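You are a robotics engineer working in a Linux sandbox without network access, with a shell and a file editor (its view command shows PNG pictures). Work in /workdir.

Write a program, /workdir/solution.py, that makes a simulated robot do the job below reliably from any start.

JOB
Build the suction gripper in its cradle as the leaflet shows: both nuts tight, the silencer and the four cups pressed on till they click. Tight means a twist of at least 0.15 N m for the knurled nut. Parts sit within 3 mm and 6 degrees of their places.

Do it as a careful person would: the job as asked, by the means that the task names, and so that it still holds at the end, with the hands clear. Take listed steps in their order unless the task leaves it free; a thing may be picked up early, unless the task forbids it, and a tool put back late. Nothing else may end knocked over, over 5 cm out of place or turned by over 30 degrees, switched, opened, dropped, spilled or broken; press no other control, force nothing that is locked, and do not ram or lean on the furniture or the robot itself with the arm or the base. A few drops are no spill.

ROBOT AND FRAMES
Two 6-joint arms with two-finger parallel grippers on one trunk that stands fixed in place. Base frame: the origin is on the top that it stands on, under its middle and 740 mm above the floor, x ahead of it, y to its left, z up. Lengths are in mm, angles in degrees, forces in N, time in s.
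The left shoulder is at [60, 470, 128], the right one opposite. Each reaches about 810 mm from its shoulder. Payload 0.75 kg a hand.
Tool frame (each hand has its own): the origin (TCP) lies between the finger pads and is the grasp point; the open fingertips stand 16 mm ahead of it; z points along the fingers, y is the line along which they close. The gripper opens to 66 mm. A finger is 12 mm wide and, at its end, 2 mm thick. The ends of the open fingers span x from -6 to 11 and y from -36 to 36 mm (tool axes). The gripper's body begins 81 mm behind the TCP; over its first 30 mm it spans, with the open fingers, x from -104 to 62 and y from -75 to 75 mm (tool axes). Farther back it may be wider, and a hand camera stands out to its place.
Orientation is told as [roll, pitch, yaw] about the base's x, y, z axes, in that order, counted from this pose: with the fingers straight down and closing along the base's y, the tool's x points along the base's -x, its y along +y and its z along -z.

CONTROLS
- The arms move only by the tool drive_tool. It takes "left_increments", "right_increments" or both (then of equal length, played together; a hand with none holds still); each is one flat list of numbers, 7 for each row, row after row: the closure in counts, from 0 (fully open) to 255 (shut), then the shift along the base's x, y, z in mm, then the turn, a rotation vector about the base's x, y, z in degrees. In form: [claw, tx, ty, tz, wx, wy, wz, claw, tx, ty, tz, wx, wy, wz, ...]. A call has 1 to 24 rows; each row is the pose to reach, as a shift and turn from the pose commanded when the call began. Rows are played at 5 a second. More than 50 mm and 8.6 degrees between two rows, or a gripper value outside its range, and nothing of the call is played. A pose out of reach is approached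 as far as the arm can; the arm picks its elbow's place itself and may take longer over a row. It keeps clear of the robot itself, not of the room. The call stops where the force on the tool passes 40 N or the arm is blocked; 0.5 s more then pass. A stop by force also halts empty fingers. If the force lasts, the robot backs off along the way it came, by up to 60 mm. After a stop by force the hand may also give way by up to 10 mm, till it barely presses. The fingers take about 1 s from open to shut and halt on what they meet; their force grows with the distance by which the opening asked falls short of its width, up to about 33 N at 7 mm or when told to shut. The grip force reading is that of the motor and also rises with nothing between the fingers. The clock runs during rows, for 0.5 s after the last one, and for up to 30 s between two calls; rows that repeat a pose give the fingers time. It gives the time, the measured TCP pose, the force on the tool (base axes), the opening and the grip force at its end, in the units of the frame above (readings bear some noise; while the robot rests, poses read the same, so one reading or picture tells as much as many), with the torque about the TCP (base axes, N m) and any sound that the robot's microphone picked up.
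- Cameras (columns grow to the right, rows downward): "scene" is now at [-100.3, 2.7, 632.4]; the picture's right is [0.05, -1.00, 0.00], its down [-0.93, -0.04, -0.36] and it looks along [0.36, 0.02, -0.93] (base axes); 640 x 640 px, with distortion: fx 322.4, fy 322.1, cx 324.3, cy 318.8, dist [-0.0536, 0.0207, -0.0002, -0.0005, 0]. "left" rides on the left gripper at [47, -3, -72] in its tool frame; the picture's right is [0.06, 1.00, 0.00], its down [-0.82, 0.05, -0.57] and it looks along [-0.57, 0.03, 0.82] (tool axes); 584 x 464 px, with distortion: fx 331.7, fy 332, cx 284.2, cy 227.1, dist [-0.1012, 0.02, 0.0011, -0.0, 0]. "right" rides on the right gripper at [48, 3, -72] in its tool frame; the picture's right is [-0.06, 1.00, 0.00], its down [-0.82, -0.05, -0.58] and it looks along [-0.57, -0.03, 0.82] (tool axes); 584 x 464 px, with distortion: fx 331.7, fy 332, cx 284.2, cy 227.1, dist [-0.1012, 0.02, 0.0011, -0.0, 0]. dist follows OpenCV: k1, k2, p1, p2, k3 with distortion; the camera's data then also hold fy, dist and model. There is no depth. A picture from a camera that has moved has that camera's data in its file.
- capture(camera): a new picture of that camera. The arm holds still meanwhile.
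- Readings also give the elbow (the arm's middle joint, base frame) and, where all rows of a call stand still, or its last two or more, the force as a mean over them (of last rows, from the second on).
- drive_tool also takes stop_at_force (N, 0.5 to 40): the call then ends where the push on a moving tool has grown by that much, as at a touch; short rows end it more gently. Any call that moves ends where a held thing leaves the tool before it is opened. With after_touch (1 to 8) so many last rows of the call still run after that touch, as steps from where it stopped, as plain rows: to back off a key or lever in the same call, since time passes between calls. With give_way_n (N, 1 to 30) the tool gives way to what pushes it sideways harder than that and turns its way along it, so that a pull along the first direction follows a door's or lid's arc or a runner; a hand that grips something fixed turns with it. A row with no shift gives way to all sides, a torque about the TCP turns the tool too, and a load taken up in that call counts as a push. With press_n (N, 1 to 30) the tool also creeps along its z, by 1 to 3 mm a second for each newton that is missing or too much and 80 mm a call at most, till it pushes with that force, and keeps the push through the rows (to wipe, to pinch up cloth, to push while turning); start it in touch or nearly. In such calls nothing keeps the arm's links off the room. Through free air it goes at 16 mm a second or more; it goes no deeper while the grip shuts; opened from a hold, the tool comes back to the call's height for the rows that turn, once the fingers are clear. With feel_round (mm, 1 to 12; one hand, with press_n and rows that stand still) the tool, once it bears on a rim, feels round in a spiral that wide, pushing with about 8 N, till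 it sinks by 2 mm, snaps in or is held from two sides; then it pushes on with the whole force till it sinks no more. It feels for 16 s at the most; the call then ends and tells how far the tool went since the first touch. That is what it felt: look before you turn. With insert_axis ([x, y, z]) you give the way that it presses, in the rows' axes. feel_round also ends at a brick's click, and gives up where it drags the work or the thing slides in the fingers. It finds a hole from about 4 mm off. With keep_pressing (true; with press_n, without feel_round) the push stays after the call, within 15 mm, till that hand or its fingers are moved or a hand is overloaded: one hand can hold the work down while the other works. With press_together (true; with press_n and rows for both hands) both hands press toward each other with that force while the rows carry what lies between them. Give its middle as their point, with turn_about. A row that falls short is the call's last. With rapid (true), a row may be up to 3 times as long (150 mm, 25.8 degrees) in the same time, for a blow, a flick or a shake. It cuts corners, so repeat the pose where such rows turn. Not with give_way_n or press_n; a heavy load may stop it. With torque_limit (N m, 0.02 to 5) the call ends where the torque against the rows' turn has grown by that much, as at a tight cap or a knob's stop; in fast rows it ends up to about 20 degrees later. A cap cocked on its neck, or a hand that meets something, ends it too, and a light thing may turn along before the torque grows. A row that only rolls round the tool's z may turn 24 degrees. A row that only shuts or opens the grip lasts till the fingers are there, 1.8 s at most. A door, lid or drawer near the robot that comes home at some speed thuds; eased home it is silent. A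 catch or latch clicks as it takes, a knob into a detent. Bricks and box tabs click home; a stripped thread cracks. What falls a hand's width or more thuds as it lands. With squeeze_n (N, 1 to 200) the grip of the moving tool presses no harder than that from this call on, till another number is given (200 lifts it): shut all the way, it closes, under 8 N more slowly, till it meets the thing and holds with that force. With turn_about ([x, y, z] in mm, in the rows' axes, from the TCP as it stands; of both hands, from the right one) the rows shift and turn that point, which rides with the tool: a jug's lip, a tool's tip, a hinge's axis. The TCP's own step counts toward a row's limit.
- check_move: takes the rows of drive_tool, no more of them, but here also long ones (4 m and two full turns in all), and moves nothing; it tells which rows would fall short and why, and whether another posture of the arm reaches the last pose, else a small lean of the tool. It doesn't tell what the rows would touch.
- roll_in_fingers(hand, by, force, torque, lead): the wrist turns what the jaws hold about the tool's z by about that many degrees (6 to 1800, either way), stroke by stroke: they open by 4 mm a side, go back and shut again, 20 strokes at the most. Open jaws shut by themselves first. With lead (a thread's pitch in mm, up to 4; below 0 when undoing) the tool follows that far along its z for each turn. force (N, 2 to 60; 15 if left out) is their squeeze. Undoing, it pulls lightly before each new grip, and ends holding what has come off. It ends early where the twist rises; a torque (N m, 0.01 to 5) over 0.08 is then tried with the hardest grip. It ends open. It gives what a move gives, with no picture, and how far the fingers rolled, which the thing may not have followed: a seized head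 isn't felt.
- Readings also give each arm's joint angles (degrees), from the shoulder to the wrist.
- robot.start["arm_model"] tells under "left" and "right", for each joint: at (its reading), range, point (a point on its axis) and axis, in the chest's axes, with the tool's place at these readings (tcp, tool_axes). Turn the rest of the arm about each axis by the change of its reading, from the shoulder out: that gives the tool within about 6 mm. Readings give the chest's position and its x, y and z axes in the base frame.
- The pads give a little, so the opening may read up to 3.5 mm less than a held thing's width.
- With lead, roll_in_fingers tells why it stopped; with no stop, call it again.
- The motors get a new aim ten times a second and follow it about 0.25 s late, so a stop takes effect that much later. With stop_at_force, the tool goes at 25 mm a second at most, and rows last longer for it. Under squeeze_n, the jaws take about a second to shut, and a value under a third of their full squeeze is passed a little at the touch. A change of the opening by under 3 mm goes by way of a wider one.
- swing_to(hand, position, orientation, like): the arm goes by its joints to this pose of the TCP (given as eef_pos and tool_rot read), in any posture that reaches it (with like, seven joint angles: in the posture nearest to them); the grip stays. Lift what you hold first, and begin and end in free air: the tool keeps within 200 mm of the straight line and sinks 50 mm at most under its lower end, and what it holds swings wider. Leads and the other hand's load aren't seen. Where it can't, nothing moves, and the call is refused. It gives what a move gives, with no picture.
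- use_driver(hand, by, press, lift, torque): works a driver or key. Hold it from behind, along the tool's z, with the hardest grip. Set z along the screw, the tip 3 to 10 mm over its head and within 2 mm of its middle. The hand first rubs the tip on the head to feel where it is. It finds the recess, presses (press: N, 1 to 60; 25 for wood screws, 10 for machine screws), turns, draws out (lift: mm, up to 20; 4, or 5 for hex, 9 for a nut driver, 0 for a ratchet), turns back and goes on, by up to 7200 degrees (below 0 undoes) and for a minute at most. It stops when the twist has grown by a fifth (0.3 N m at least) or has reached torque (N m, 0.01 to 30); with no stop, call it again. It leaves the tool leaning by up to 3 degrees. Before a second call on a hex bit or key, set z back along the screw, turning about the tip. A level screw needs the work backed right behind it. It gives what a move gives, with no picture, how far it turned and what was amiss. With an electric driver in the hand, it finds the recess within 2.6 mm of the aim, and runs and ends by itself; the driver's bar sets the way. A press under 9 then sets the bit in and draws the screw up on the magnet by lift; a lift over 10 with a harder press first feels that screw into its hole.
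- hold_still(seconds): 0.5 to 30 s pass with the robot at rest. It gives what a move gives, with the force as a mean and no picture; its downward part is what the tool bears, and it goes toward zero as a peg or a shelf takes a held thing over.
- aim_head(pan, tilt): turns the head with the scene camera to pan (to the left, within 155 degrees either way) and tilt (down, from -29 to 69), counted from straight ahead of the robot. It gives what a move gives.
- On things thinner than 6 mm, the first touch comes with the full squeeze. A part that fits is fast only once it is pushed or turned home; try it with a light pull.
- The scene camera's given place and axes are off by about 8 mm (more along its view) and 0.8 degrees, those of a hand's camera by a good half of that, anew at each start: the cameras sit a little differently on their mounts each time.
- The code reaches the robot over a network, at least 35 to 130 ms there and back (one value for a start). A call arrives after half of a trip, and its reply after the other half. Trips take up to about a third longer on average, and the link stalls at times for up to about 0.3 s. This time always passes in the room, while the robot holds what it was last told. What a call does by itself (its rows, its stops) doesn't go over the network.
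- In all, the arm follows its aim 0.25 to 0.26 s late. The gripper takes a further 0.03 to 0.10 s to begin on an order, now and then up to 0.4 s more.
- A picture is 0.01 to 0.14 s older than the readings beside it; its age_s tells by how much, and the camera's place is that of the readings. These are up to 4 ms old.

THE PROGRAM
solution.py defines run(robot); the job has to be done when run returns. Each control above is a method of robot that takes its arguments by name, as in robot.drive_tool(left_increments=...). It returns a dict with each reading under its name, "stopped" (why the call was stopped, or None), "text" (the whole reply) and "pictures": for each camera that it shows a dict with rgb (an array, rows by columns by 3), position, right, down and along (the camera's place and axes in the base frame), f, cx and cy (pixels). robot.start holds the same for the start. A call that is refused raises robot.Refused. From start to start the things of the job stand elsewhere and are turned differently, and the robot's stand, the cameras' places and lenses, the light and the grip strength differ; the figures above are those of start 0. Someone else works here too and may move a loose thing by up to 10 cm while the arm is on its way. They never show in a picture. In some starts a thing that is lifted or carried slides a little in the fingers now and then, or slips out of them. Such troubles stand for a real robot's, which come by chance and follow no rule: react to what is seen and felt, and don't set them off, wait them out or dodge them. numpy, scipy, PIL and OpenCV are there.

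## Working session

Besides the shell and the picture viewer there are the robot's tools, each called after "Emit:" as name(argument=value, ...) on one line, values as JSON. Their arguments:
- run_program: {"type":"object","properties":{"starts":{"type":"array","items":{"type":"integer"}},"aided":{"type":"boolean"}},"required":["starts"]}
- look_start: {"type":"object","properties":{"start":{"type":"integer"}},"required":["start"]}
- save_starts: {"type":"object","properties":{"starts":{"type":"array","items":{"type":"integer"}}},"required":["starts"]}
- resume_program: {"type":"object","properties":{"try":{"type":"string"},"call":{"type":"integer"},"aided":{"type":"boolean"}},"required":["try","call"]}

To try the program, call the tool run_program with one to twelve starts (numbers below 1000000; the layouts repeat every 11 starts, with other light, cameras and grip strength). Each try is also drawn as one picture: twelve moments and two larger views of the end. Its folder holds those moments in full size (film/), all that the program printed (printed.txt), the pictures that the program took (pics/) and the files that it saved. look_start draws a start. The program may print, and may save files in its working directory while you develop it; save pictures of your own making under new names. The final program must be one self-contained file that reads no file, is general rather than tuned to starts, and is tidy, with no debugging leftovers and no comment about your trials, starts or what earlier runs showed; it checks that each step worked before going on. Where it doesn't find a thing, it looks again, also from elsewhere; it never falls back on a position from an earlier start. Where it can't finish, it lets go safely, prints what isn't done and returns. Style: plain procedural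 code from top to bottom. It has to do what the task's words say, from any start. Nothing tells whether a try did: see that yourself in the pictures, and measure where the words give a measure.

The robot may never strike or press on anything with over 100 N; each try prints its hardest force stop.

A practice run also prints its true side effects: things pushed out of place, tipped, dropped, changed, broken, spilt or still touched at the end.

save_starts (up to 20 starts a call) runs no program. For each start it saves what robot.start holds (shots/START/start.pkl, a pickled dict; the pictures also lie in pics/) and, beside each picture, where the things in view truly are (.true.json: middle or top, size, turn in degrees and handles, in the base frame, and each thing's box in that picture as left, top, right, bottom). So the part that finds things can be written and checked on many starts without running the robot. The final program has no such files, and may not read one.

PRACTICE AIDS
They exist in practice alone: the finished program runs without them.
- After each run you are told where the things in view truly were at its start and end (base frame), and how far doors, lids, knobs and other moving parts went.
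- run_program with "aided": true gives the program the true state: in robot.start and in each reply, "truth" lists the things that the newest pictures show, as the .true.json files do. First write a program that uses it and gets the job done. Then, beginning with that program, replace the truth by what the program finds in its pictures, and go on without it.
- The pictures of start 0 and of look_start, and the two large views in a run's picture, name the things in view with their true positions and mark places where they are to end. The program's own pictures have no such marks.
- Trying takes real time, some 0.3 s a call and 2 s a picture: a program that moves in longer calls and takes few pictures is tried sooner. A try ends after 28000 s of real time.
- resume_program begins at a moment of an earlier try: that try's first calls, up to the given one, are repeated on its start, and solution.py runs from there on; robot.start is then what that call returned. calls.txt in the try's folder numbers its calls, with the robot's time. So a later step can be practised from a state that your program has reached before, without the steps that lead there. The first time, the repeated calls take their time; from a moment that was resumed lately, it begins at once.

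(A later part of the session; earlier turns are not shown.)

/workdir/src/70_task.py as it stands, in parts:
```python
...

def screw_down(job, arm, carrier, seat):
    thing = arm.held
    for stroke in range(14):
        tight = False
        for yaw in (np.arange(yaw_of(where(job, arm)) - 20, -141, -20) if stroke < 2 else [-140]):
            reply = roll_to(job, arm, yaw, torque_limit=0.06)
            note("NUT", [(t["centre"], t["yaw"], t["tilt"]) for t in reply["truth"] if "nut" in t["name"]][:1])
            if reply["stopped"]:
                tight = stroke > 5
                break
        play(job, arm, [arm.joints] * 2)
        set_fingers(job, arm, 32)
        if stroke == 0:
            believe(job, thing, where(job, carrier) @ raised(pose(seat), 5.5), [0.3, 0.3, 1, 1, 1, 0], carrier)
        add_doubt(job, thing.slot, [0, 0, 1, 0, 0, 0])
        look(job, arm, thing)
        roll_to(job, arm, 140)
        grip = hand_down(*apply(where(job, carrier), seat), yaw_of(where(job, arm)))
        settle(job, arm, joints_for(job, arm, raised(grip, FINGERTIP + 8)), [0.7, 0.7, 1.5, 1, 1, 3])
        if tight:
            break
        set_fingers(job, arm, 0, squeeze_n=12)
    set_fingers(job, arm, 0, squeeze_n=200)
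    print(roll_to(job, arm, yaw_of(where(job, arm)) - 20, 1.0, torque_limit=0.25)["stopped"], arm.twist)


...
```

```bash
cd /workdir; grep -a "^\[" runs/015*/notes.txt | grep -A400 "nut sank" | grep -v "settle \|SEE arm\|NUT\|set_fing\|screw_down l" | sed 's/moved.*ERR/ERR/;s/screw_down//' | cut -c1-220 | head -50
```

```text
[43] PRINT nut sank 2.42
[44]     /roll_to l [116.9, -24.7, 84.0] [-1.4, 0.3, -102.8] F [1.0, -3.6, -1.7] T -0.04 w 22.8 32.9 {'torque_limit': 0.06} 
[45]     /roll_to l [117.0, -24.8, 84.4] [-1.7, -0.3, -123.0] F [-0.3, 6.0, -6.2] T 0.04 w 22.8 33.3 {'torque_limit': 0.06} 
[48] SEE nut ok 0.81 at [117.01 -29.62  63.76] yaw -270.0 tilt 0.5 ERR [ 1.92  0.38 -0.24] t0 y55 0.1s
[49]     /roll_to l [115.9, -24.1, 90.3] [1.4, -3.2, 83.9] F [-1.6, 10.2, -1.1] T -0.01 w 31.9 0.0  
[52] SETTLE 3 [ 0.21 -0.14  1.09 -0.56  0.4   0.34]
[54]     /roll_to l [116.7, -25.5, 78.6] [1.9, -1.0, 63.3] F [-1.0, 1.7, -0.3] T 0.01 w 23.1 9.9 {'torque_limit': 0.06} 
[55]     /roll_to l [117.2, -24.8, 79.6] [2.5, -0.2, 42.9] F [-0.2, 3.8, -0.5] T 0.02 w 23.1 9.4 {'torque_limit': 0.06} 
[56]     /roll_to l [118.2, -24.6, 81.9] [2.8, 0.9, 23.2] F [-1.3, 3.3, -3.8] T 0.03 w 22.8 9.4 {'torque_limit': 0.06} 
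[57]     /roll_to l [118.3, -25.2, 82.1] [2.6, 2.1, 2.8] F [-1.6, 9.8, -5.4] T 0.02 w 22.8 9.9 {'torque_limit': 0.06} 
[58]     /roll_to l [118.1, -25.8, 82.9] [2.3, 3.2, -17.2] F [-0.7, 9.5, -5.0] T 0.07 w 22.8 10.1 {'torque_limit': 0.06} 
[59]     /roll_to l [117.9, -25.9, 83.7] [1.3, 3.8, -37.3] F [-1.3, 7.9, -5.5] T 0.05 w 22.9 10.2 {'torque_limit': 0.06} 
[60]     /roll_to l [117.4, -26.3, 83.7] [0.4, 4.0, -57.3] F [-1.1, 4.8, -4.4] T 0.05 w 22.8 10.4 {'torque_limit': 0.06} 
[61]     /roll_to l [116.7, -26.5, 83.8] [-0.5, 4.3, -77.1] F [-1.0, 8.8, -4.1] T 0.1 w 22.8 10.0 {'torque_limit': 0.06} 
[62]     /roll_to l [116.2, -26.6, 83.5] [-1.3, 4.1, -97.0] F [-1.1, 5.1, -3.6] T 0.06 w 22.8 9.8 {'torque_limit': 0.06} 
[63]     /roll_to l [115.8, -26.4, 83.3] [-2.2, 3.7, -116.5] F [-0.2, 3.1, -3.6] T 0.06 w 22.9 10.2 {'torque_limit': 0.06} 
[64]     /roll_to l [116.0, -26.3, 83.2] [-3.1, 3.1, -136.4] F [-0.8, 0.4, -3.6] T 0.04 w 22.9 9.9 {'torque_limit': 0.06} 
[67] SEE nut ok 0.82 at [116.98 -29.53  63.43] yaw -270.0 tilt 0.6 ERR [1.87 0.47 0.43] t0 y-150 0.1s
[68]     /roll_to l [117.2, -26.4, 78.8] [0.9, -4.9, 82.9] F [2.3, -16.3, -0.5] T 0.06 w 32.0 0.1  
[73] SETTLE 5 [-0.25 -0.23 -0.29 -0.05 -0.12  0.05]
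[75]     /roll_to l [116.5, -26.1, 82.2] [-3.7, 2.4, -139.2] F [-1.0, -1.8, -1.9] T 0.02 w 22.8 9.6 {'torque_limit': 0.06} 
[78] SEE nut ok 0.82 at [117.   -29.55  62.79] yaw -270.0 tilt 0.7 ERR [ 1.87  0.46 -0.21] t0 y-3 0.1s
[79]     /roll_to l [117.9, -25.8, 77.3] [1.2, -4.7, 83.3] F [1.2, -13.9, 0.8] T 0.01 w 32.0 0.0  
[80] SETTLE 1 [-0.06 -0.61 -1.41  0.08  0.57  0.3 ]
[82]     /roll_to l [116.2, -26.9, 83.5] [-2.9, 2.4, -139.4] F [-1.2, 1.4, -3.3] T 0.08 w 22.8 9.6 {'torque_limit': 0.06} 
[85] SEE nut ok 0.81 at [117.   -29.55  62.13] yaw -270.0 tilt 0.8 ERR [1.86 0.45 0.13] t0 y146 0.1s
[86]     /roll_to l [118.4, -26.5, 77.5] [0.6, -4.3, 83.2] F [1.2, -6.0, -3.2] T 0.0 w 31.9 0.1  
[89] SETTLE 3 [ 0.46  0.19  0.22  0.08 -0.22 -0.22]
[91]     /roll_to l [115.8, -26.8, 80.8] [-3.1, 2.2, -139.5] F [-0.2, -7.9, 5.1] T 0.06 w 22.9 10.3 {'torque_limit': 0.06} 
[94] SEE nut ok 0.81 at [117.01 -29.56  61.73] yaw -270.0 tilt 0.9 ERR [ 1.85  0.45 -0.28] t0 y-65 0.1s
[95]     /roll_to l [116.0, -26.9, 74.8] [1.3, -4.3, 82.8] F [2.7, -15.7, -0.5] T -0.01 w 31.9 0.1  
[96] SETTLE 1 [ 0.7   0.66  0.82  0.09 -0.03 -0.03]
[98]     /roll_to l [115.6, -26.6, 80.8] [-2.8, 2.2, -139.6] F [0.4, -7.8, -2.3] T 0.04 w 22.9 9.6 {'torque_limit': 0.06} 
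[101] SEE nut ok 0.81 at [117.01 -29.56  61.22] yaw -270.0 tilt 1.0 ERR [1.85 0.45 0.21] t0 y86 0.1s
[102]     /roll_to l [116.0, -26.5, 75.5] [1.2, -4.2, 82.9] F [0.2, -12.1, -0.5] T 0.03 w 32.0 0.2  
[103] SETTLE 1 [ 0.18  0.51  0.54  0.09 -0.29  0.12]
[105]     /roll_to l [116.1, -26.1, 82.6] [-3.2, 1.9, -139.5] F [-2.0, 10.1, -5.3] T 0.03 w 22.9 10.1 {'torque_limit': 0.06} 
[108] SEE nut ok 0.83 at [117.02 -29.57  60.59] yaw -270.0 tilt 1.0 ERR [1.84 0.44 0.59] t0 y-124 0.1s
[109]     /roll_to l [116.6, -25.5, 77.2] [1.4, -4.4, 83.4] F [2.6, -15.0, -0.4] T 0.0 w 32.1 0.1  
[110] SETTLE 1 [ 0.35 -0.4  -0.15 -0.02  0.36  0.45]
[112]     /roll_to l [115.7, -26.7, 83.4] [-2.8, 2.5, -139.4] F [-0.4, 0.5, -3.5] T 0.07 w 22.9 10.2 {'torque_limit': 0.06} 
[115] SEE nut ok 0.81 at [117.02 -29.57  59.83] yaw -270.0 tilt 1.1 ERR [ 1.84  0.44 -0.17] t0 y26 0.1s
[116]     /roll_to l [116.5, -26.6, 78.3] [0.7, -4.4, 83.0] F [1.6, -13.4, -0.7] T 0.04 w 32.0 0.0  
[118] SETTLE 2 [-0.47  0.68  0.37 -0.    0.08 -0.17]
[120]     /roll_to l [116.0, -26.6, 80.8] [-2.9, 2.1, -139.7] F [0.9, -7.6, -2.6] T 0.02 w 22.9 9.8 {'torque_limit': 0.06} 
[123] SEE nut ok 0.83 at [117.02 -29.57  59.39] yaw -270.0 tilt 1.1 ERR [1.83 0.44 0.39] t0 y175 0.1s
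[124]     /roll_to l [116.2, -25.8, 75.8] [1.3, -4.3, 82.9] F [0.5, -8.9, -2.9] T 0.03 w 32.0 0.1  
[125] SETTLE 1 [ 0.06 -0.14 -0.47 -0.13 -0.05  0.41]
[127]     /roll_to l [116.0, -26.6, 82.9] [-3.0, 2.2, -139.5] F [-1.0, -5.5, -0.5] T 0.05 w 22.9 9.9 {'torque_limit': 0.06} 
[130] SEE nut ok 0.83 at [117.03 -29.57  58.63] yaw -270.0 tilt 1.1 ERR [ 1.83  0.44 -0.37] t0 y-34 0.1s
```

```bash
cd /workdir; ls; wc -l src/*.py dev/*; cat src/10_base.py src/20_shapes.py
```

```text
dev
pics
runs
shots
solution.py
src
start0
tmp
  109 src/10_base.py
  151 src/20_shapes.py
  148 src/30_belief.py
  161 src/40_scene.py
   48 src/45_survey.py
  150 src/50_look.py
  168 src/60_move.py
  199 src/70_task.py
   31 dev/c1.py
   14 dev/c2.py
   30 dev/c3.py
   24 dev/c4.py
   36 dev/c5.py
    8 dev/c6.py
   24 dev/dry.py
   17 dev/e_fric.py
   20 dev/e_noise.py
   20 dev/f1.py
   27 dev/f2.py
   20 dev/g1.py
   12 dev/l1.py
   17 dev/m1.py
    2 dev/mk.sh
   13 dev/mont.py
   62 dev/off.py
   25 dev/plot.py
   29 dev/replay.py
   14 dev/res.sh
   22 dev/s1.py
   20 dev/t1.py
   90 dev/v0.py
   77 dev/wrap.py
   16 dev/xkin.py
   25 dev/xlib.py
 1829 total
"""Builds the suction gripper in its cradle, in the order of the leaflet.

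The scene camera finds the parts roughly. The hand cameras then fit edge models of the parts, and one
Kalman filter learns from those fits both where the parts are and how the arms' readings are off.
Lengths are in mm, angles in degrees, poses are 4 x 4 matrices in the base frame.
"""
from itertools import combinations, product
from types import SimpleNamespace

import cv2
import numpy as np
from scipy import ndimage
from scipy.spatial import ConvexHull
from scipy.spatial.transform import Rotation

inverse = np.linalg.inv
norm = np.linalg.norm


class Trouble(Exception):
    """A step did not work out."""


# ---------------------------------------------------------------- geometry

FINGERS_DOWN = np.diag([-1.0, 1.0, -1.0])


def turn(vector):
    return cv2.Rodrigues(np.radians(np.array(vector, float)))[0]


def pose(position=(0, 0, 0), axes=np.eye(3)):
    result = np.eye(4)
    result[:3, :3] = axes
    result[:3, 3] = position
    return result


def twist(six):
    return pose(six[:3], turn(six[3:]))


def level(x, y, z, yaw):
    return twist([x, y, z, 0, 0, yaw])


def hand_down(x, y, z, yaw):
    return level(x, y, z, yaw) @ pose(axes=FINGERS_DOWN)


def apply(frame, points):
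    return np.asarray(points, float) @ frame[:3, :3].T + frame[:3, 3]


def difference(goal, start):
    """Shift and rotation vector, in the base's axes, that lead from start to goal."""
    rotation = Rotation.from_matrix(goal[:3, :3] @ start[:3, :3].T)
    return np.r_[goal[:3, 3] - start[:3, 3], rotation.as_rotvec(degrees=True)]


def heading(vector):
    return np.degrees(np.arctan2(vector[1], vector[0]))


def yaw_of(frame):
    return heading(frame[:, 1]) - 90


def tilt_of(frame):
    return np.degrees(np.arccos(np.clip(frame[2, 2], -1, 1)))


def wrap(angle, period=360):
    return (angle + period / 2) % period - period / 2


def steps(reach, step):
    count = int(reach / step)
    return np.arange(-count, count + 1) * step


# ---------------------------------------------------------------- cameras

def camera_pose(picture):
    axes = np.column_stack([picture["right"], picture["down"], picture["along"]])
    return pose(picture["position"], Rotation.from_matrix(axes).as_matrix())


def project(picture, points):
    """Pixels of points that are given in the camera's frame."""
    depth = np.maximum(points[..., 2], 1.0)
    x, y = points[..., 0] / depth, points[..., 1] / depth
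    k1, k2, p1, p2, k3 = picture.get("dist", np.zeros(5))
    r2 = np.minimum(x * x + y * y, 3.0)
    radial = 1 + r2 * (k1 + r2 * (k2 + r2 * k3))
    u = x * radial + 2 * p1 * x * y + p2 * (r2 + 2 * x * x)
    v = y * radial + p1 * (r2 + 2 * y * y) + 2 * p2 * x * y
    return np.stack([u * picture["f"] + picture["cx"], v * picture.get("fy", picture["f"]) + picture["cy"]], -1)


def sample(image, pixels, border=cv2.BORDER_REPLICATE):
    return cv2.remap(image, np.clip(pixels, -9999, 9999).astype(np.float32), None, cv2.INTER_LINEAR, borderMode=border)


def blur(image, sigma):
    return cv2.GaussianBlur(image.astype(np.float32), (0, 0), sigma)


# ---------------------------------------------------------------- shapes of the things

# A shape is a set of convex solids, which hide what lies behind them, and a set of edge samples.
# An edge sample is a row: point (3), tangent (3), cue, and whether it counts only as part of the outline.
# The cue tells what the picture has more of on the tangent's left.
DARK, LIGHT, EITHER, BLUE, RED, BRASS = range(6)

# Round parts: (radius, height) from the foot up.
PROFILES = {
    "stem": [(6.5, 0), (7, 0.5), (7, 8.8), (7, 9), (5, 9), (5, 37), (4.2, 40), (3, 40), (3, 45), (2.3, 47)],
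    "cup": [(8, 0), (8, 9.7), (11, 13.4), (7.7, 17.5), (12.5, 23.5), (12.5, 23.9)],
    "nut": [(7.5, 0), (7.5, 10.2), (11.8, 10.2), (11.8, 19.2), (11.1, 20)],
    "silencer": [(9, 0), (9, 6), (8, 6), (8, 28.7), (6.8, 30)],
}
CUES = {"stem": BRASS, "cup": RED, "nut": DARK, "silencer": EITHER}
BORES = [(x, y) for x in (-68, 68) for y in (-17.5, 17.5)]
STUDS = [(-30, 0), (30, 0)]
PLATE_HOLES = [(x, y, 5.55) for x, y in BORES] + [(x, y, 3.62) for x, y in STUDS] + [(0, 0, 6.26)]
BODY_UNDERSIDE, BODY_TOP, BORE_DEPTH, STUD_TOP, NIPPLE_TOP = 24.0, 40.0, 9.0, 52.5, 55.0
PLATE_THICKNESS = 6.0
CRADLE_BED, CRADLE_RIM = 36.0, 44.0
FINGERTIP = 16.0


def edge_rows(points, tangents, cue, outline):
    count = len(points)
    return np.column_stack([points, np.broadcast_to(tangents, (count, 3)), np.full(count, cue), np.full(count, outline)])


def ring(x, y, z, radius, cue, outline=False, count=None):
    angles = np.linspace(0, 2 * np.pi, count or int(8 + 3 * radius), endpoint=False)
    c, s = np.cos(angles), np.sin(angles)
    return edge_rows(np.column_stack([x + radius * c, y + radius * s, z + 0 * c]), np.column_stack([-s, c, 0 * c]), cue, outline)


def line(start, end, cue, outline=False, spacing=4.0):
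    span = np.subtract(end, start)
    count = max(1, round(norm(span) / spacing))
    return edge_rows(start + (np.arange(count)[:, None] + 0.5) / count * span, span / norm(span), cue, outline)


def rectangle(xs, ys, z, cue, outline=False):
    corners = [(xs[0], ys[0], z), (xs[1], ys[0], z), (xs[1], ys[1], z), (xs[0], ys[1], z)]
    return np.vstack([line(corners[i - 1], corners[i], cue, outline) for i in range(4)])


def solid(corners):
    corners = np.array(corners, float)
    centre = (corners.min(0) + corners.max(0)) / 2
    return SimpleNamespace(faces=np.unique(ConvexHull(corners).equations.round(5), axis=0), corners=corners,
                           centre=centre, radius=norm(corners - centre, axis=1).max())


def block(xs, ys, zs):
    return solid(list(product(xs, ys, zs)))


def turned_solids(x, y, profile):
    return [solid(np.vstack([ring(x, y, z, radius, DARK, count=20)[:, :3] for radius, z in ends]))
            for ends in zip(profile, profile[1:]) if ends[1][1] - ends[0][1] > 0.1]


def make_shape(solids, edges, profile=(), cue=EITHER):
    return SimpleNamespace(solids=solids, edges=np.vstack(edges), profile=profile, cue=cue)


def turned_shape(kind):
    profile, cue = PROFILES[kind], CUES[kind]
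    edges = [ring(0, 0, z, radius, cue, outline=True) for radius, z in profile]
    if kind == "nut":
        edges.append(ring(0, 0, 19.5, 3.3, DARK))
    if kind == "silencer":
        edges = [ring(0, 0, 6, 9, LIGHT), ring(0, 0, 29, 7.9, LIGHT)]
    return make_shape(turned_solids(0, 0, profile), edges, profile, cue)


def flanks(shape, eye):
    """The edge samples along which the sight from the eye grazes a round part."""
    found = []
    for (r0, z0), (r1, z1) in zip(shape.profile, shape.profile[1:]):
        cosine = (r0 + (r1 - r0) / max(z1 - z0, 1) * (eye[2] - z0)) / max(norm(eye[:2]), 1e-6)
        if z1 - z0 > 1.5 and abs(cosine) < 1:
            for angle in np.arctan2(eye[1], eye[0]) + np.arccos(cosine) * np.array([-1, 1]):
                c, s = np.cos(angle), np.sin(angle)
                found.append(line((r0 * c, r0 * s, z0), (r1 * c, r1 * s, z1), shape.cue, True, 2.0))
    return found


def body_shape():
    solids = [block((-80, 80), (-27, 27), (BODY_UNDERSIDE, BODY_TOP))]
    solids += turned_solids(0, 0, [(30, 0), (30, BODY_UNDERSIDE)])
    solids += turned_solids(0, 0, [(5.6, BODY_TOP), (5.6, BODY_TOP + 6), (4, BODY_TOP + 6), (4, NIPPLE_TOP)])
    for x, y in STUDS:
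        solids += turned_solids(x, y, [(3, BODY_TOP), (3, STUD_TOP)])
    edges = [rectangle((-79.75, 79.75), (-26.8, 26.8), BODY_TOP, BLUE)]
    return make_shape(solids, edges + [ring(x, y, BODY_TOP, 7.25, DARK) for x, y in BORES])


def plate_shape():
    edges = [rectangle((-79.75, 79.75), (-26.8, 26.8), PLATE_THICKNESS, EITHER)]
    edges += [ring(x, y, PLATE_THICKNESS, radius, DARK) for x, y, radius in PLATE_HOLES]
    return make_shape([block((-80, 80), (-27, 27), (0, PLATE_THICKNESS))], edges)


def cradle_shape():
    solids = [block((-99.4, 99.4), (-44.8, 44.8), (0, 7.3))]
    edges = [rectangle((-99.4, 99.4), (-44.8, 44.8), z, DARK, outline=True) for z in (0, 7.3)]
    for xs in ((58, 89.9), (-89.9, -58)):
        solids.append(block(xs, (-35.9, 35.9), (7.3, CRADLE_RIM)))
        edges.append(rectangle(xs, (-35.9, 35.9), CRADLE_RIM, DARK, outline=True))
    return make_shape(solids, edges + [ring(x, y, 11.8, 4, LIGHT, count=12) for x in (-30, 30) for y in (-37.1, 37.1)])


def holder_shape():
    return make_shape([block((-89, 89), (-21, 21), (0, 14))], [rectangle((-89, 89), (-21, 21), 14, DARK)])


def finger_shape(opening):
    solids, edges = [], []
    for side in (-1, 1):
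        def at(x, y, z):
            return x, side * (y + opening / 2), z

        solids.append(solid([at(x, y, FINGERTIP) for x in (-1, 8.8) for y in (0, 1.9)]
                            + [at(x, y, -55) for x in (-26.8, 22.9) for y in (7.1, 33.6)]))
        solids.append(solid([at(x, y, z) for x in (-20, 23) for y in (6, 60) for z in (-60, -33)]))
        for start, end in (((8, -0.07, 16), (1, -0.07, 16)), ((-2.52, 0.29, 12), (-21.32, 5.61, -40)),
                           ((14.9, 15.68, -15), (9.54, 3.57, 12))):
            edges.append(line(*(at(*start), at(*end))[::side], DARK, spacing=1.6))
    return make_shape(solids, edges)


SHAPES = {kind: turned_shape(kind) for kind in PROFILES}
SHAPES.update(body=body_shape(), plate=plate_shape(), cradle=cradle_shape(), holder=holder_shape())


def crossed(solids, eye, points, margin=0.0, beyond=1.0):
    """Whether the sight from the eye to each point meets a solid; beyond > 1 carries it on past the point."""
    rays = points - eye
    met = np.zeros(len(points), bool)
    for body in solids:
        near = norm(np.cross(rays, body.centre - eye), axis=1) < (body.radius + 2) * norm(rays, axis=1)
        room = margin - body.faces[:, :3] @ eye - body.faces[:, 3]
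        rate = rays[near] @ body.faces[:, :3].T
        rate[abs(rate) < 1e-9] = 1e-9
        enter = np.where(rate < 0, room / rate, 0).max(1, initial=0)
        leave = np.where(rate > 0, room / rate, beyond).min(1, initial=beyond)
        met[near] |= enter < leave
    return met
```

```bash
cd /workdir; cat src/30_belief.py src/45_survey.py
```

```text
# ---------------------------------------------------------------- the arms' kinematics

JOINTS = [0, 1, 3, 4, 5, 6]


def chain(arm, joints):
    """The tool's pose at these joint angles, with a point on each joint's axis and that axis."""
    frame, points, axes = arm.chest, [], []
    for point, axis, angle in zip(arm.points, arm.axes, joints - arm.model_joints):
        points.append(apply(frame, point))
        axes.append(frame[:3, :3] @ axis)
        rotation = turn(axis * angle)
        frame = frame @ pose(point - rotation @ point, rotation)
    return frame @ arm.model_tool, np.array(points), np.array(axes)


def forward(arm, joints):
    return chain(arm, joints)[0]


def jacobian(arm, joints, point=(0, 0, 0)):
    """Shift of a point of the tool, and the tool's turn, for a degree of each joint."""
    tool, points, axes = chain(arm, joints)
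    return np.vstack([np.radians(np.cross(axes, apply(tool, point) - points)).T, axes.T])


def solve_joints(arm, goal, seed):
    joints = np.array(seed, float)
    for _ in range(40):
        error = difference(goal, forward(arm, joints))
        if abs(error).max() < 0.002:
            return joints
        change = np.linalg.lstsq(jacobian(arm, joints), error, rcond=1e-4)[0]
        joints += change * min(1, 20 / abs(change).max())
    raise Trouble("a pose is out of the arm's reach")


# ---------------------------------------------------------------- what is known, and how well

JOINT_DOUBT = [0.8, 0.8, 0.8, 2.5, 2.0, 2.5]
MOUNT_DOUBT = [3.0, 3.0, 4.0, 0.5, 0.5, 0.5]
SCENE_DOUBT = [7.0, 7.0, 12.0, 0.7, 0.7, 0.7]
READING_NOISE = [0.025, 0.03, 0.035, 0.05, 0.05, 0.06]


def add_unknowns(job, doubts):
    slot = np.arange(len(doubts)) + len(job.mean)
    job.mean = np.r_[job.mean, np.zeros(len(doubts))]
    job.cov = np.pad(job.cov, (0, len(doubts)))
    add_doubt(job, slot, doubts)
    return slot


def add_doubt(job, slot, doubts):
    job.cov[slot, slot] += np.square(doubts)


def reset_unknowns(job, slot, doubts):
    job.mean[slot] = job.cov[slot, :] = job.cov[:, slot] = 0
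    add_doubt(job, slot, doubts)


def where(job, thing, state=None):
    """The true pose of a thing, or of an arm's tool, as far as it is known."""
    state = job.mean if state is None else state
    if thing is None:
        return np.eye(4)
    if thing.kind == "arm":
        return forward(thing, thing.joints + state[thing.slot] + state[thing.noise_slot])
    return where(job, thing.carrier, state) @ thing.pivot @ twist(state[thing.slot]) @ thing.from_pivot


def eye_pose(job, arm, state=None):
    state = job.mean if state is None else state
    return where(job, arm, state) @ arm.mount @ twist(state[arm.mount_slot])


def believe(job, thing, at, doubts, carrier=None, pivot=None):
    """Take a thing to be at that pose from now on, riding on its carrier, with doubts in the pivot's axes."""
    pivot = at if pivot is None else pivot
    thing.carrier, thing.pivot, thing.from_pivot = carrier, inverse(where(job, carrier)) @ pivot, inverse(pivot) @ at
    reset_unknowns(job, thing.slot, doubts)


def add_thing(job, kind, at, doubts):
    slot = job.spare_slots.pop() if job.spare_slots else add_unknowns(job, doubts)
    thing = SimpleNamespace(kind=kind, shape=SHAPES[kind], slot=slot, sunk=0.0, fitted=False)
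    believe(job, thing, at, doubts)
    job.things.append(thing)
    return thing


def forget(job, thing):
    job.things = [other for other in job.things if other is not thing]
    job.spare_slots.append(thing.slot)


def unknowns_of(thing):
    if thing is None:
        return []
    if thing.kind == "arm":
        return [*thing.slot, *thing.noise_slot, *thing.mount_slot]
    return [*thing.slot, *unknowns_of(thing.carrier)]


def take_readings(job, reply):
    """Keep each arm's joint angles, as they best agree with both the pose and the angles read."""
    for arm in job.arms:
        turned = Rotation.from_euler("xyz", reply[f"{arm.side}_tool_rot"], degrees=True).as_matrix()
        read = pose(reply[f"{arm.side}_eef_pos"], turned @ FINGERS_DOWN)
        joints = np.array(reply[f"{arm.side}_joint angles"], float)[JOINTS]
        weights = 1 / np.array([0.15, 0.15, 0.15, 0.07, 0.07, 0.07] + [0.04] * 6)
        rows = np.vstack([jacobian(arm, joints), np.eye(6)]) * weights[:, None]
        errors = np.r_[difference(read, forward(arm, joints)), np.zeros(6)] * weights
        joints += np.linalg.lstsq(rows, errors, rcond=None)[0]
        # The errors of the readings change a little with the posture.
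        add_doubt(job, arm.slot, np.full(6, 0.007 * np.sqrt(max(abs(joints - arm.joints)[:3].max() - 1, 0))))
        arm.joints = joints
        arm.opening = reply[f"{arm.side}_width"]
        arm.force = np.array(reply[f"{arm.side}_wrist_force"])
        arm.twist = reply[f"{arm.side}_ft_torque"][2]


def make_arm(job, side):
    start = job.robot.start
    model = start["arm_model"][side]
    axes = np.array(model["axis"])[JOINTS]
    joints = np.array(model["at"])[JOINTS]
    arm = SimpleNamespace(
        kind="arm", side=side, chest=pose(np.round(start["chest position"])), points=np.array(model["point"])[JOINTS],
        axes=axes / norm(axes, axis=1)[:, None], limits=np.array(model["range"])[JOINTS], model_joints=joints,
        model_tool=pose(model["tcp"], Rotation.from_matrix(np.transpose(model["tool_axes"])).as_matrix()),
        joints=joints, aim=joints, claw=0.0, held=None, sunk=-np.inf, slot=add_unknowns(job, JOINT_DOUBT),
        noise_slot=add_unknowns(job, READING_NOISE), mount_slot=add_unknowns(job, MOUNT_DOUBT))
    arm.shoulder = apply(arm.chest, arm.points[1])
    arm.sign = np.sign(arm.shoulder[1])
    arm.mount = inverse(forward(arm, joints)) @ camera_pose(start["pictures"][side])
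    return arm


def make_job(robot):
    job = SimpleNamespace(robot=robot, mean=np.zeros(0), cov=np.zeros((0, 0)), spare_slots=[], things=[])
    job.arms = [make_arm(job, side) for side in ("left", "right")]
    job.scene_slot = add_unknowns(job, SCENE_DOUBT)
    take_readings(job, robot.start)
    return job


# For each kind: how many there are, the height of its foot where it is laid out, and the height of the map it is found on.
STOCK = {"cradle": (1, 0, 18), "body": (1, 0, 32), "plate": (1, 16, 18), "holder": (2, 0, 18), "stem": (4, 6, 32),
         "cup": (4, 8, 32), "nut": (2, 0, 18), "silencer": (1, 0, 32)}


def add_sighting(job, picture, kind, x, y, yaw):
    """Add a thing that the scene picture shows. Its doubt is tied to that of the camera's place."""
    _, foot, height = STOCK[kind]
    ray = apply(inverse(camera_pose(picture)), [x, y, height])

    def spot(error):
        eye = camera_pose(picture) @ twist(error)
        direction = eye[:3, :3] @ ray
        return eye[:3, 3] + direction * (height - eye[2, 3]) / direction[2]

    error = job.mean[job.scene_slot]
    at = level(*spot(error)[:2], foot, yaw)
    lean = 0.6 if kind in ("stem", "cup") else 0.1
    thing = add_thing(job, kind, at, [3.5, 3.5, 0.15, lean, lean, 0 if kind in PROFILES else 2.5])
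    slopes = np.eye(len(job.mean))
    slopes[np.ix_(thing.slot[:3], job.scene_slot)] = at[:3, :3].T @ np.transpose([spot(error + step) - spot(error) for step in np.eye(6)])
    job.cov = slopes @ job.cov @ slopes.T
    thing.sunk = BORE_DEPTH - 0.25 if kind == "stem" else 0.0
    return thing


def survey(job, picture):
    """Replace what is known of the loose things by what the scene picture shows."""
    found, paper = find_things(picture, [arm.shoulder for arm in job.arms])
    for thing in job.things:
        if not thing.fitted:
            forget(job, thing)
    for kind, (count, _, _) in STOCK.items():
        for x, y, yaw, _ in found[kind][:count - sum(thing.kind == kind for thing in job.things)]:
            add_sighting(job, picture, kind, x, y, yaw)
    job.fixtures = fixture_points(job, paper)


def fixture_points(job, paper):
    """Points on the camera's post, on the arms' bases and on the leaflet, which slopes up from its near edge."""
    points = [ring(-0.16 * z, 0, z, 48 if z < 30 else 28, DARK, count=16)[:, :3] for z in range(0, 400, 20)]
    for arm in job.arms:
        points += [ring(*arm.shoulder[:2], z, 95 if z < 30 else 60, DARK, count=30)[:, :3] for z in range(10, 180, 20)]
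    rise = np.minimum(1.4 * ndimage.distance_transform_edt(grown(paper, 10)) * CELL, 270)[::5, ::5]
    points.append(np.stack([MAP_X[::5, ::5], MAP_Y[::5, ::5], rise], -1)[rise > 0])
    return np.vstack(points)
```

```bash
cd /workdir; cat src/50_look.py src/60_move.py
```

```text
# ---------------------------------------------------------------- close looks by the hand cameras

def take_view(job, arm):
    picture = job.robot.capture(camera=arm.side)["pictures"][arm.side]
    red, green, blue = cv2.split(blur(picture["rgb"], 0.7))
    light = (red + green + blue) / 3
    arm.shape = finger_shape(arm.opening)
    return SimpleNamespace(arm=arm, picture=picture, cues=[-light, light, light, blue - red, red - green, red - blue])


def to_pixels(job, view, thing, points, state):
    return project(view.picture, apply(inverse(eye_pose(job, view.arm, state)) @ where(job, thing, state), points))


def visible_edges(job, view, thing, state):
    """The thing's edge samples that the view should show, with their pixels and their normals in the picture."""
    at, eye = where(job, thing, state), eye_pose(job, view.arm, state)[:3, 3]
    local_eye, solids = apply(inverse(at), eye), [body for body in thing.shape.solids if body.centre[2] > thing.sunk]
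    edges = np.vstack([thing.shape.edges, *flanks(thing.shape, local_eye)])
    edges = edges[edges[:, 2] >= thing.sunk]
    points = edges[:, :3]
    leftward = np.cross(edges[:, 3:6], points - local_eye)
    leftward *= 0.3 / (norm(leftward, axis=1)[:, None] + 1e-9)
    left, right = (crossed(solids, local_eye, points + side * leftward, beyond=9) for side in (1, -1))
    outline = edges[:, 7] > 0
    edges[outline & right, 3:6] *= -1
    shown = ~outline | (left != right)
    if thing.kind != "arm":
        shown &= ~crossed(solids, local_eye, points, margin=-0.25)
    for other in job.things + [view.arm]:
        back = inverse(where(job, other, state))
        if other is not thing and (other is view.arm or norm(apply(back, at[:3, 3])) < 150):
            margin = 0.6 if other is view.arm or other.kind in PROFILES else -0.8
            shown &= ~crossed(other.shape.solids, apply(back, eye), apply(back @ at, points), margin)
    pixels = to_pixels(job, view, thing, points, state)
    along = to_pixels(job, view, thing, points + 0.05 * edges[:, 3:6], state) - pixels
    normals = along[:, ::-1] * [1, -1] / (norm(along, axis=1)[:, None] + 1e-12)
    shown &= ((pixels > 4) & (pixels < np.array(view.cues[0].shape[::-1]) - 5)).all(1)
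    return SimpleNamespace(thing=thing, points=points[shown], cues=edges[shown, 6].astype(int), pixels=pixels[shown],
                           normals=normals[shown])


def pixel_slopes(job, view, edges, state):
    """How the pixels of the edge samples move with each unknown."""
    slopes = np.zeros((*edges.pixels.shape, len(state)))
    for index in set(unknowns_of(view.arm) + unknowns_of(edges.thing)):
        nudged = state.copy()
        nudged[index] += 0.01
        slopes[..., index] = (to_pixels(job, view, edges.thing, edges.points, nudged) - edges.pixels) / 0.01
    return slopes


def nearest_edges(view, edges, reach):
    """For each sample, how far along its normal the picture has such an edge, and how clear that is."""
    offsets = steps(reach + 1, 0.5)
    spots_along = edges.pixels[:, None] + offsets[None, :, None] * edges.normals[:, None]
    sideways = (edges.normals[:, ::-1] * [1, -1])[:, None]
    rise = np.zeros((len(edges.cues), len(offsets) - 2))
    for cue in set(edges.cues):
        rows = edges.cues == cue
        values = sum(sample(view.cues[cue], spots_along[rows] + k * sideways[rows]) for k in (-1, 0, 1)) / 3
        change = values[:, 2:] - values[:, :-2]
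        rise[rows] = abs(change) if cue == EITHER else change
    crest = (rise[:, 1:-1] >= rise[:, :-2]) & (rise[:, 1:-1] > rise[:, 2:])
    merit = np.where(crest, np.minimum(rise[:, 1:-1], 25), 0) * np.exp(-0.5 * (offsets[2:-2] / reach) ** 2)
    best = merit.argmax(1)
    before, top, after = (rise[np.arange(len(best)), best + k] for k in range(3))
    between = np.clip(0.25 * (before - after) / np.minimum(before - 2 * top + after, -1e-6), -0.5, 0.5)
    return offsets[best + 2] + between, np.where(merit.max(1) > 0, ramp(top, 1.2, 7), 0)


def likely_states(job, view, thing, count=4):
    """Search the range of the doubts for the states in which the thing's edges best meet the picture's."""
    edges = visible_edges(job, view, thing, job.mean)
    if len(edges.cues) < 8:
        return []
    values, vectors = np.linalg.eigh(job.cov)
    root = vectors * np.sqrt(np.maximum(values, 0))
    motion = pixel_slopes(job, view, edges, job.mean) @ root
    _, sizes, modes = np.linalg.svd(np.einsum("nc,nck->nk", edges.normals, motion), full_matrices=False)
    sizes = sizes[:6] * np.sqrt(2 / len(edges.cues))
    if sizes[0] < 1:
        return [(job.mean, 4.0)]
    step = 2.0
    while np.prod(2 * np.floor(3.2 * sizes / step) + 1) > 30000:
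        step *= 1.1
    grid = np.array(list(product(*(steps(3.2, step / max(size, 1e-6)) for size in sizes))))
    grid = grid[norm(grid, axis=1) < 3.8]
    score = -0.004 * (grid ** 2).sum(1)
    chosen = np.unique(np.linspace(0, len(edges.cues) - 1, 110).astype(int))
    for cue in set(edges.cues[chosen]):
        rows = chosen[edges.cues[chosen] == cue]
        slope = np.stack(np.gradient(blur(view.cues[cue], step / 2))[::-1], -1)
        slope /= norm(slope, axis=-1, keepdims=True) + 6 / step
        shifts = np.einsum("nck,gk->gnc", motion[rows] @ modes[:6].T, grid, optimize=True)
        met = sample(slope, edges.pixels[rows] + shifts, cv2.BORDER_CONSTANT)
        across = (met * edges.normals[rows]).sum(-1)
        aslant = abs((met[..., ::-1] * edges.normals[rows] * [1, -1]).sum(-1))
        score += np.maximum((abs(across) if cue == EITHER else across) - aslant, 0).sum(1) / len(chosen)
    states = []
    while len(states) < count and np.isfinite(score).any():
        best = grid[score.argmax()]
        states.append((job.mean + root @ modes[:6].T @ best, 2 + 1.3 * step))
        score[norm((grid - best) * sizes, axis=1) < 2.5 * step] = -np.inf
    return states


def fit_edges(job, view, thing, state, reach):
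    """An iterated Kalman update by the thing's edges; gives the state, its covariance and the share of edges met."""
    cov, share = job.cov, 0.0
    for reach in [*np.geomspace(reach, 2.0, 5), 2.0]:
        edges = visible_edges(job, view, thing, state)
        if len(edges.cues) < 8:
            return job.mean, job.cov, 0.0
        offsets, clarity = nearest_edges(view, edges, reach)
        slopes = np.einsum("nc,nck->nk", edges.normals, pixel_slopes(job, view, edges, state))
        measured, misses = offsets + slopes @ (state - job.mean), offsets
        for tolerance in (reach, reach / 2, reach / 4):
            # Neighbouring samples err alike, so all of them count as a few; blur may also swell the whole outline.
            weights = clarity / (1 + (misses / tolerance) ** 2) * min(4, 200 / len(offsets))
            swelling = weights / (weights.sum() + 10)
            weighted = (slopes - swelling @ slopes).T * weights
            cov = np.linalg.solve(np.eye(len(state)) + job.cov @ weighted @ slopes, job.cov)
            state = job.mean + cov @ weighted @ measured
            misses = measured - slopes @ (state - job.mean)
            misses -= swelling @ misses
        share = np.sum(np.sqrt(clarity) * np.exp(-0.5 * (misses / 0.7) ** 2)) / max(len(misses), 20)
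    return state, (cov + cov.T) / 2, share


def recognise(job, view, thing, least=0.55):
    """Look for the thing in the view. If it is there, learn from where it shows."""
    best = (job.mean, job.cov, 0.0)
    for state, reach in likely_states(job, view, thing):
        best = max(best, fit_edges(job, view, thing, state, reach), key=lambda fit: fit[2])
        if best[2] > 0.8:
            break
    if best[2] >= least:
        job.mean, job.cov = best[:2]
    return best[2] >= least


def look(job, arm, *things):
    """Take a picture with the arm's camera and tell, for each thing, whether it is about where it is believed to be."""
    view = take_view(job, arm)
    seen = [recognise(job, view, thing) for thing in things]
    reset_unknowns(job, arm.noise_slot, READING_NOISE)
    return seen


# ---------------------------------------------------------------- moving the arms

LANDING_NOISE = np.array([0.07, 0.11, 0.13, 0.09, 0.13, 0.12])
FULL_OPENING, HAND_LENGTH, ARM_LENGTH = 66.0, 200.0, 596.0
HAND_BODY = [block((-32, 32), (-75, 75), (-200, -81)), block((-104, 0), (-28, 28), (-160, -65)),
             block((0, 62), (-18, 18), (-110, -57))]


def rows_for(arm, aims):
    start = forward(arm, arm.aim)
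    return {f"{arm.side}_increments": [float(value) for aim in aims for value in (arm.claw, *difference(forward(arm, aim), start))]}


def play(job, arm, aims, **options):
    """Drive the arm through these aims for its joints, one a row."""
    for first in range(0, len(aims), 24):
        reply = job.robot.drive_tool(**rows_for(arm, aims[first:first + 24]), **options)
        take_readings(job, reply)
        arm.aim = aims[first:first + 24][-1]
        if reply["stopped"] or "out of reach" in reply["text"]:
            arm.aim = arm.joints
            if "torque_limit" in options:
                break
            raise Trouble(reply["stopped"] or "a pose is out of the arm's reach")
    return reply


def joints_for(job, arm, goal):
    """The joint readings at which the tool truly has that pose."""
    swing = easy_yaw(arm, goal)
    seed = [-arm.sign * swing, 10, 110, 0, 60, arm.sign * wrap(yaw_of(goal) - swing)]
    joints = solve_joints(arm, goal, seed) - job.mean[arm.slot]
    if (joints < arm.limits[:, 0] + 2).any() or (joints > arm.limits[:, 1] - 2).any():
        raise Trouble("a pose is out of the arm's reach")
    return joints


def straight_path(arm, start, target, pace):
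    """Joint angles that ease the tool along a straight line, by at most pace mm a row."""
    ends = forward(arm, start)[:3, 3], forward(arm, target)[:3, 3]
    count = int(2 + 1.6 * max(norm(ends[1] - ends[0]) / pace, norm(jacobian(arm, start)[3:] @ (target - start)) / 7,
                              abs(target - start).max() / 9))
    path = []
    for share in (1 - np.cos(np.linspace(0, np.pi, count + 1))) / 2:
        between = start + share * (target - start)
        path.append(solve_joints(arm, pose(ends[0] + share * (ends[1] - ends[0]), forward(arm, between)[:3, :3]), between))


def dead_band(arm, joints):
    """How far short of its aim friction halts each joint; the shoulder's grows with its load."""
    reach = norm(chain(arm, joints)[1][4, :2] - arm.shoulder[:2])
    return np.array([0.08, 0.15 + 0.0014 * reach, 0.25, 0.1, 0.1, 0.1])


def follow(job, arm, path, free=True):
    """Lead the joints along a path, each aim ahead by its dead band, and leave them unloaded at its end."""
    band = dead_band(arm, path[-1])
    leads = band * np.clip(np.diff(path, axis=0) / 0.002, -1, 1)
    aims = list(path[1:] + leads)
    reply = play(job, arm, aims + aims[-1:] * 2 + [path[-1]])
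    if free:
        # Where a joint has landed tells where its aim truly is.
        missed = arm.joints - path[-1]
        moved = abs(leads[-1]) > band / 2
        stuck = abs(arm.joints - path[0]) < 0.04
        arm.aim = arm.aim + moved * missed * np.clip(abs(missed) / (6 * LANDING_NOISE) + 0.7 * stuck, 0.35, 1)
        arm.aim = np.clip(arm.aim, arm.joints - band, arm.joints + band)
    return reply


def glide(job, arm, goal, pace=35.0, free=True):
    return follow(job, arm, straight_path(arm, arm.joints, joints_for(job, arm, goal), pace), free)


def settle(job, arm, target, tolerance, point=(0, 0, FINGERTIP)):
    """Nudge single joints till a point of the tool is as near to where the target would put it as the tolerance asks."""
    for _ in range(14):
        slopes = jacobian(arm, arm.joints, point) / np.array(tolerance)[:, None]
        error = slopes @ (target - arm.joints)
        if abs(error).max() < 1:
            return
        plans = []
        for chosen in (list(chosen) for count in range(1, 7) for chosen in combinations(range(6), count)):
            change = np.zeros(6)
            change[chosen] = np.linalg.lstsq(slopes[:, chosen], error, rcond=None)[0]
            plans.append((2 * norm(error - slopes @ change) ** 2 + norm((slopes * LANDING_NOISE)[:, chosen]) ** 2, change))
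        follow(job, arm, np.array([arm.joints, arm.joints + min(plans, key=lambda plan: plan[0])[1]]))


def raised(at, height):
    return pose((0, 0, height)) @ at


def heights(job, thing):
    return apply(where(job, thing), np.vstack([body.corners for body in thing.shape.solids]))[:, 2]


def within_reach(arm, goal):
    """The pose drawn in toward the shoulder till the elbow need not be quite straight."""
    wrist = apply(goal, (0, 0, -HAND_LENGTH)) - arm.shoulder
    excess = max(1 - np.sqrt(ARM_LENGTH ** 2 - wrist[2] ** 2) / norm(wrist[:2]), 0)
    return pose(-excess * wrist * [1, 1, 0]) @ goal


def route(job, arm, goal):
    """The stops on a way up, across and down to the goal, over all things and well round the camera's post."""
    here = where(job, arm)
    hanging = max(FINGERTIP, here[2, 3] - heights(job, arm.held).min()) if arm.held else FINGERTIP
    height = max(heights(job, thing).max() for thing in job.things if thing is not arm.held) + hanging + 20
    stops = [within_reach(arm, raised(at, max(height - at[2, 3], 0))) for at in (here, goal)]
    between = np.linspace(here[:2, 3], goal[:2, 3], 20)
    if norm(between[0] - between[-1]) > 90 and norm(between, axis=1).min() < 170 and between[:, 0].min() < 70:
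        stops.insert(1, pose((130, 220 * arm.sign, height), min(here, goal, key=lambda at: at[0, 3])[:3, :3]))
    return [stop for stop in stops if min(abs(difference(stop, end)).max() for end in (here, goal)) > 8] + [goal]


def travel(job, arm, goal):
    for stop in route(job, arm, goal):
        glide(job, arm, stop)


def park(job, arm):
    travel(job, arm, hand_down(330, arm.shoulder[1], 220, 0))


def set_fingers(job, arm, opening, **options):
    arm.claw = 255 * (1 - opening / FULL_OPENING)
    return play(job, arm, [arm.aim] * 3, **options)


def gap(solids, points):
    return min((points @ body.faces[:, :3].T + body.faces[:, 3]).max(1).min(initial=99) for body in solids)


def room_for_hand(job, tool, opening, ignored):
    """The gap between the hand at that pose and all else; the less well known fixtures count as nearer."""
    back, solids = inverse(tool), finger_shape(opening).solids + HAND_BODY
    gaps = [gap(solids, apply(back @ where(job, thing), thing.shape.edges[:, :3])) for thing in job.things
            if thing is not ignored and norm(where(job, thing)[:2, 3] - tool[:2, 3]) < 160]
    return min(gaps + [gap(solids, apply(back, job.fixtures)) / 3])


def can_reach(job, arm, goal):
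    try:
        stops = [arm.joints] + [joints_for(job, arm, stop) for stop in route(job, arm, goal)]
        legs = [straight_path(arm, start, end, 100) for start, end in zip(stops, stops[1:])]
        aims = [piece[-1] for leg in legs for piece in np.array_split(leg, min(len(leg), 5))]
        return "fall short" not in job.robot.check_move(**rows_for(arm, aims))["text"]
    except (Trouble, job.robot.Refused):
        return False


def easy_yaw(arm, at):
    return heading(at[:2, 3] - arm.shoulder[:2])


def roomiest(job, arm, tools, opening, ignored):
    """Of these poses of the tool, the one in reach that best unites room for the hand with an easy wrist."""
    def merit(tool):
        return min(room_for_hand(job, tool, opening, ignored), 7) - abs(wrap(yaw_of(tool) - easy_yaw(arm, tool))) / 40

    for tool in sorted(tools, key=merit, reverse=True):
        if can_reach(job, arm, tool):
            return tool
    raise Trouble("a place is out of the arm's reach")
```

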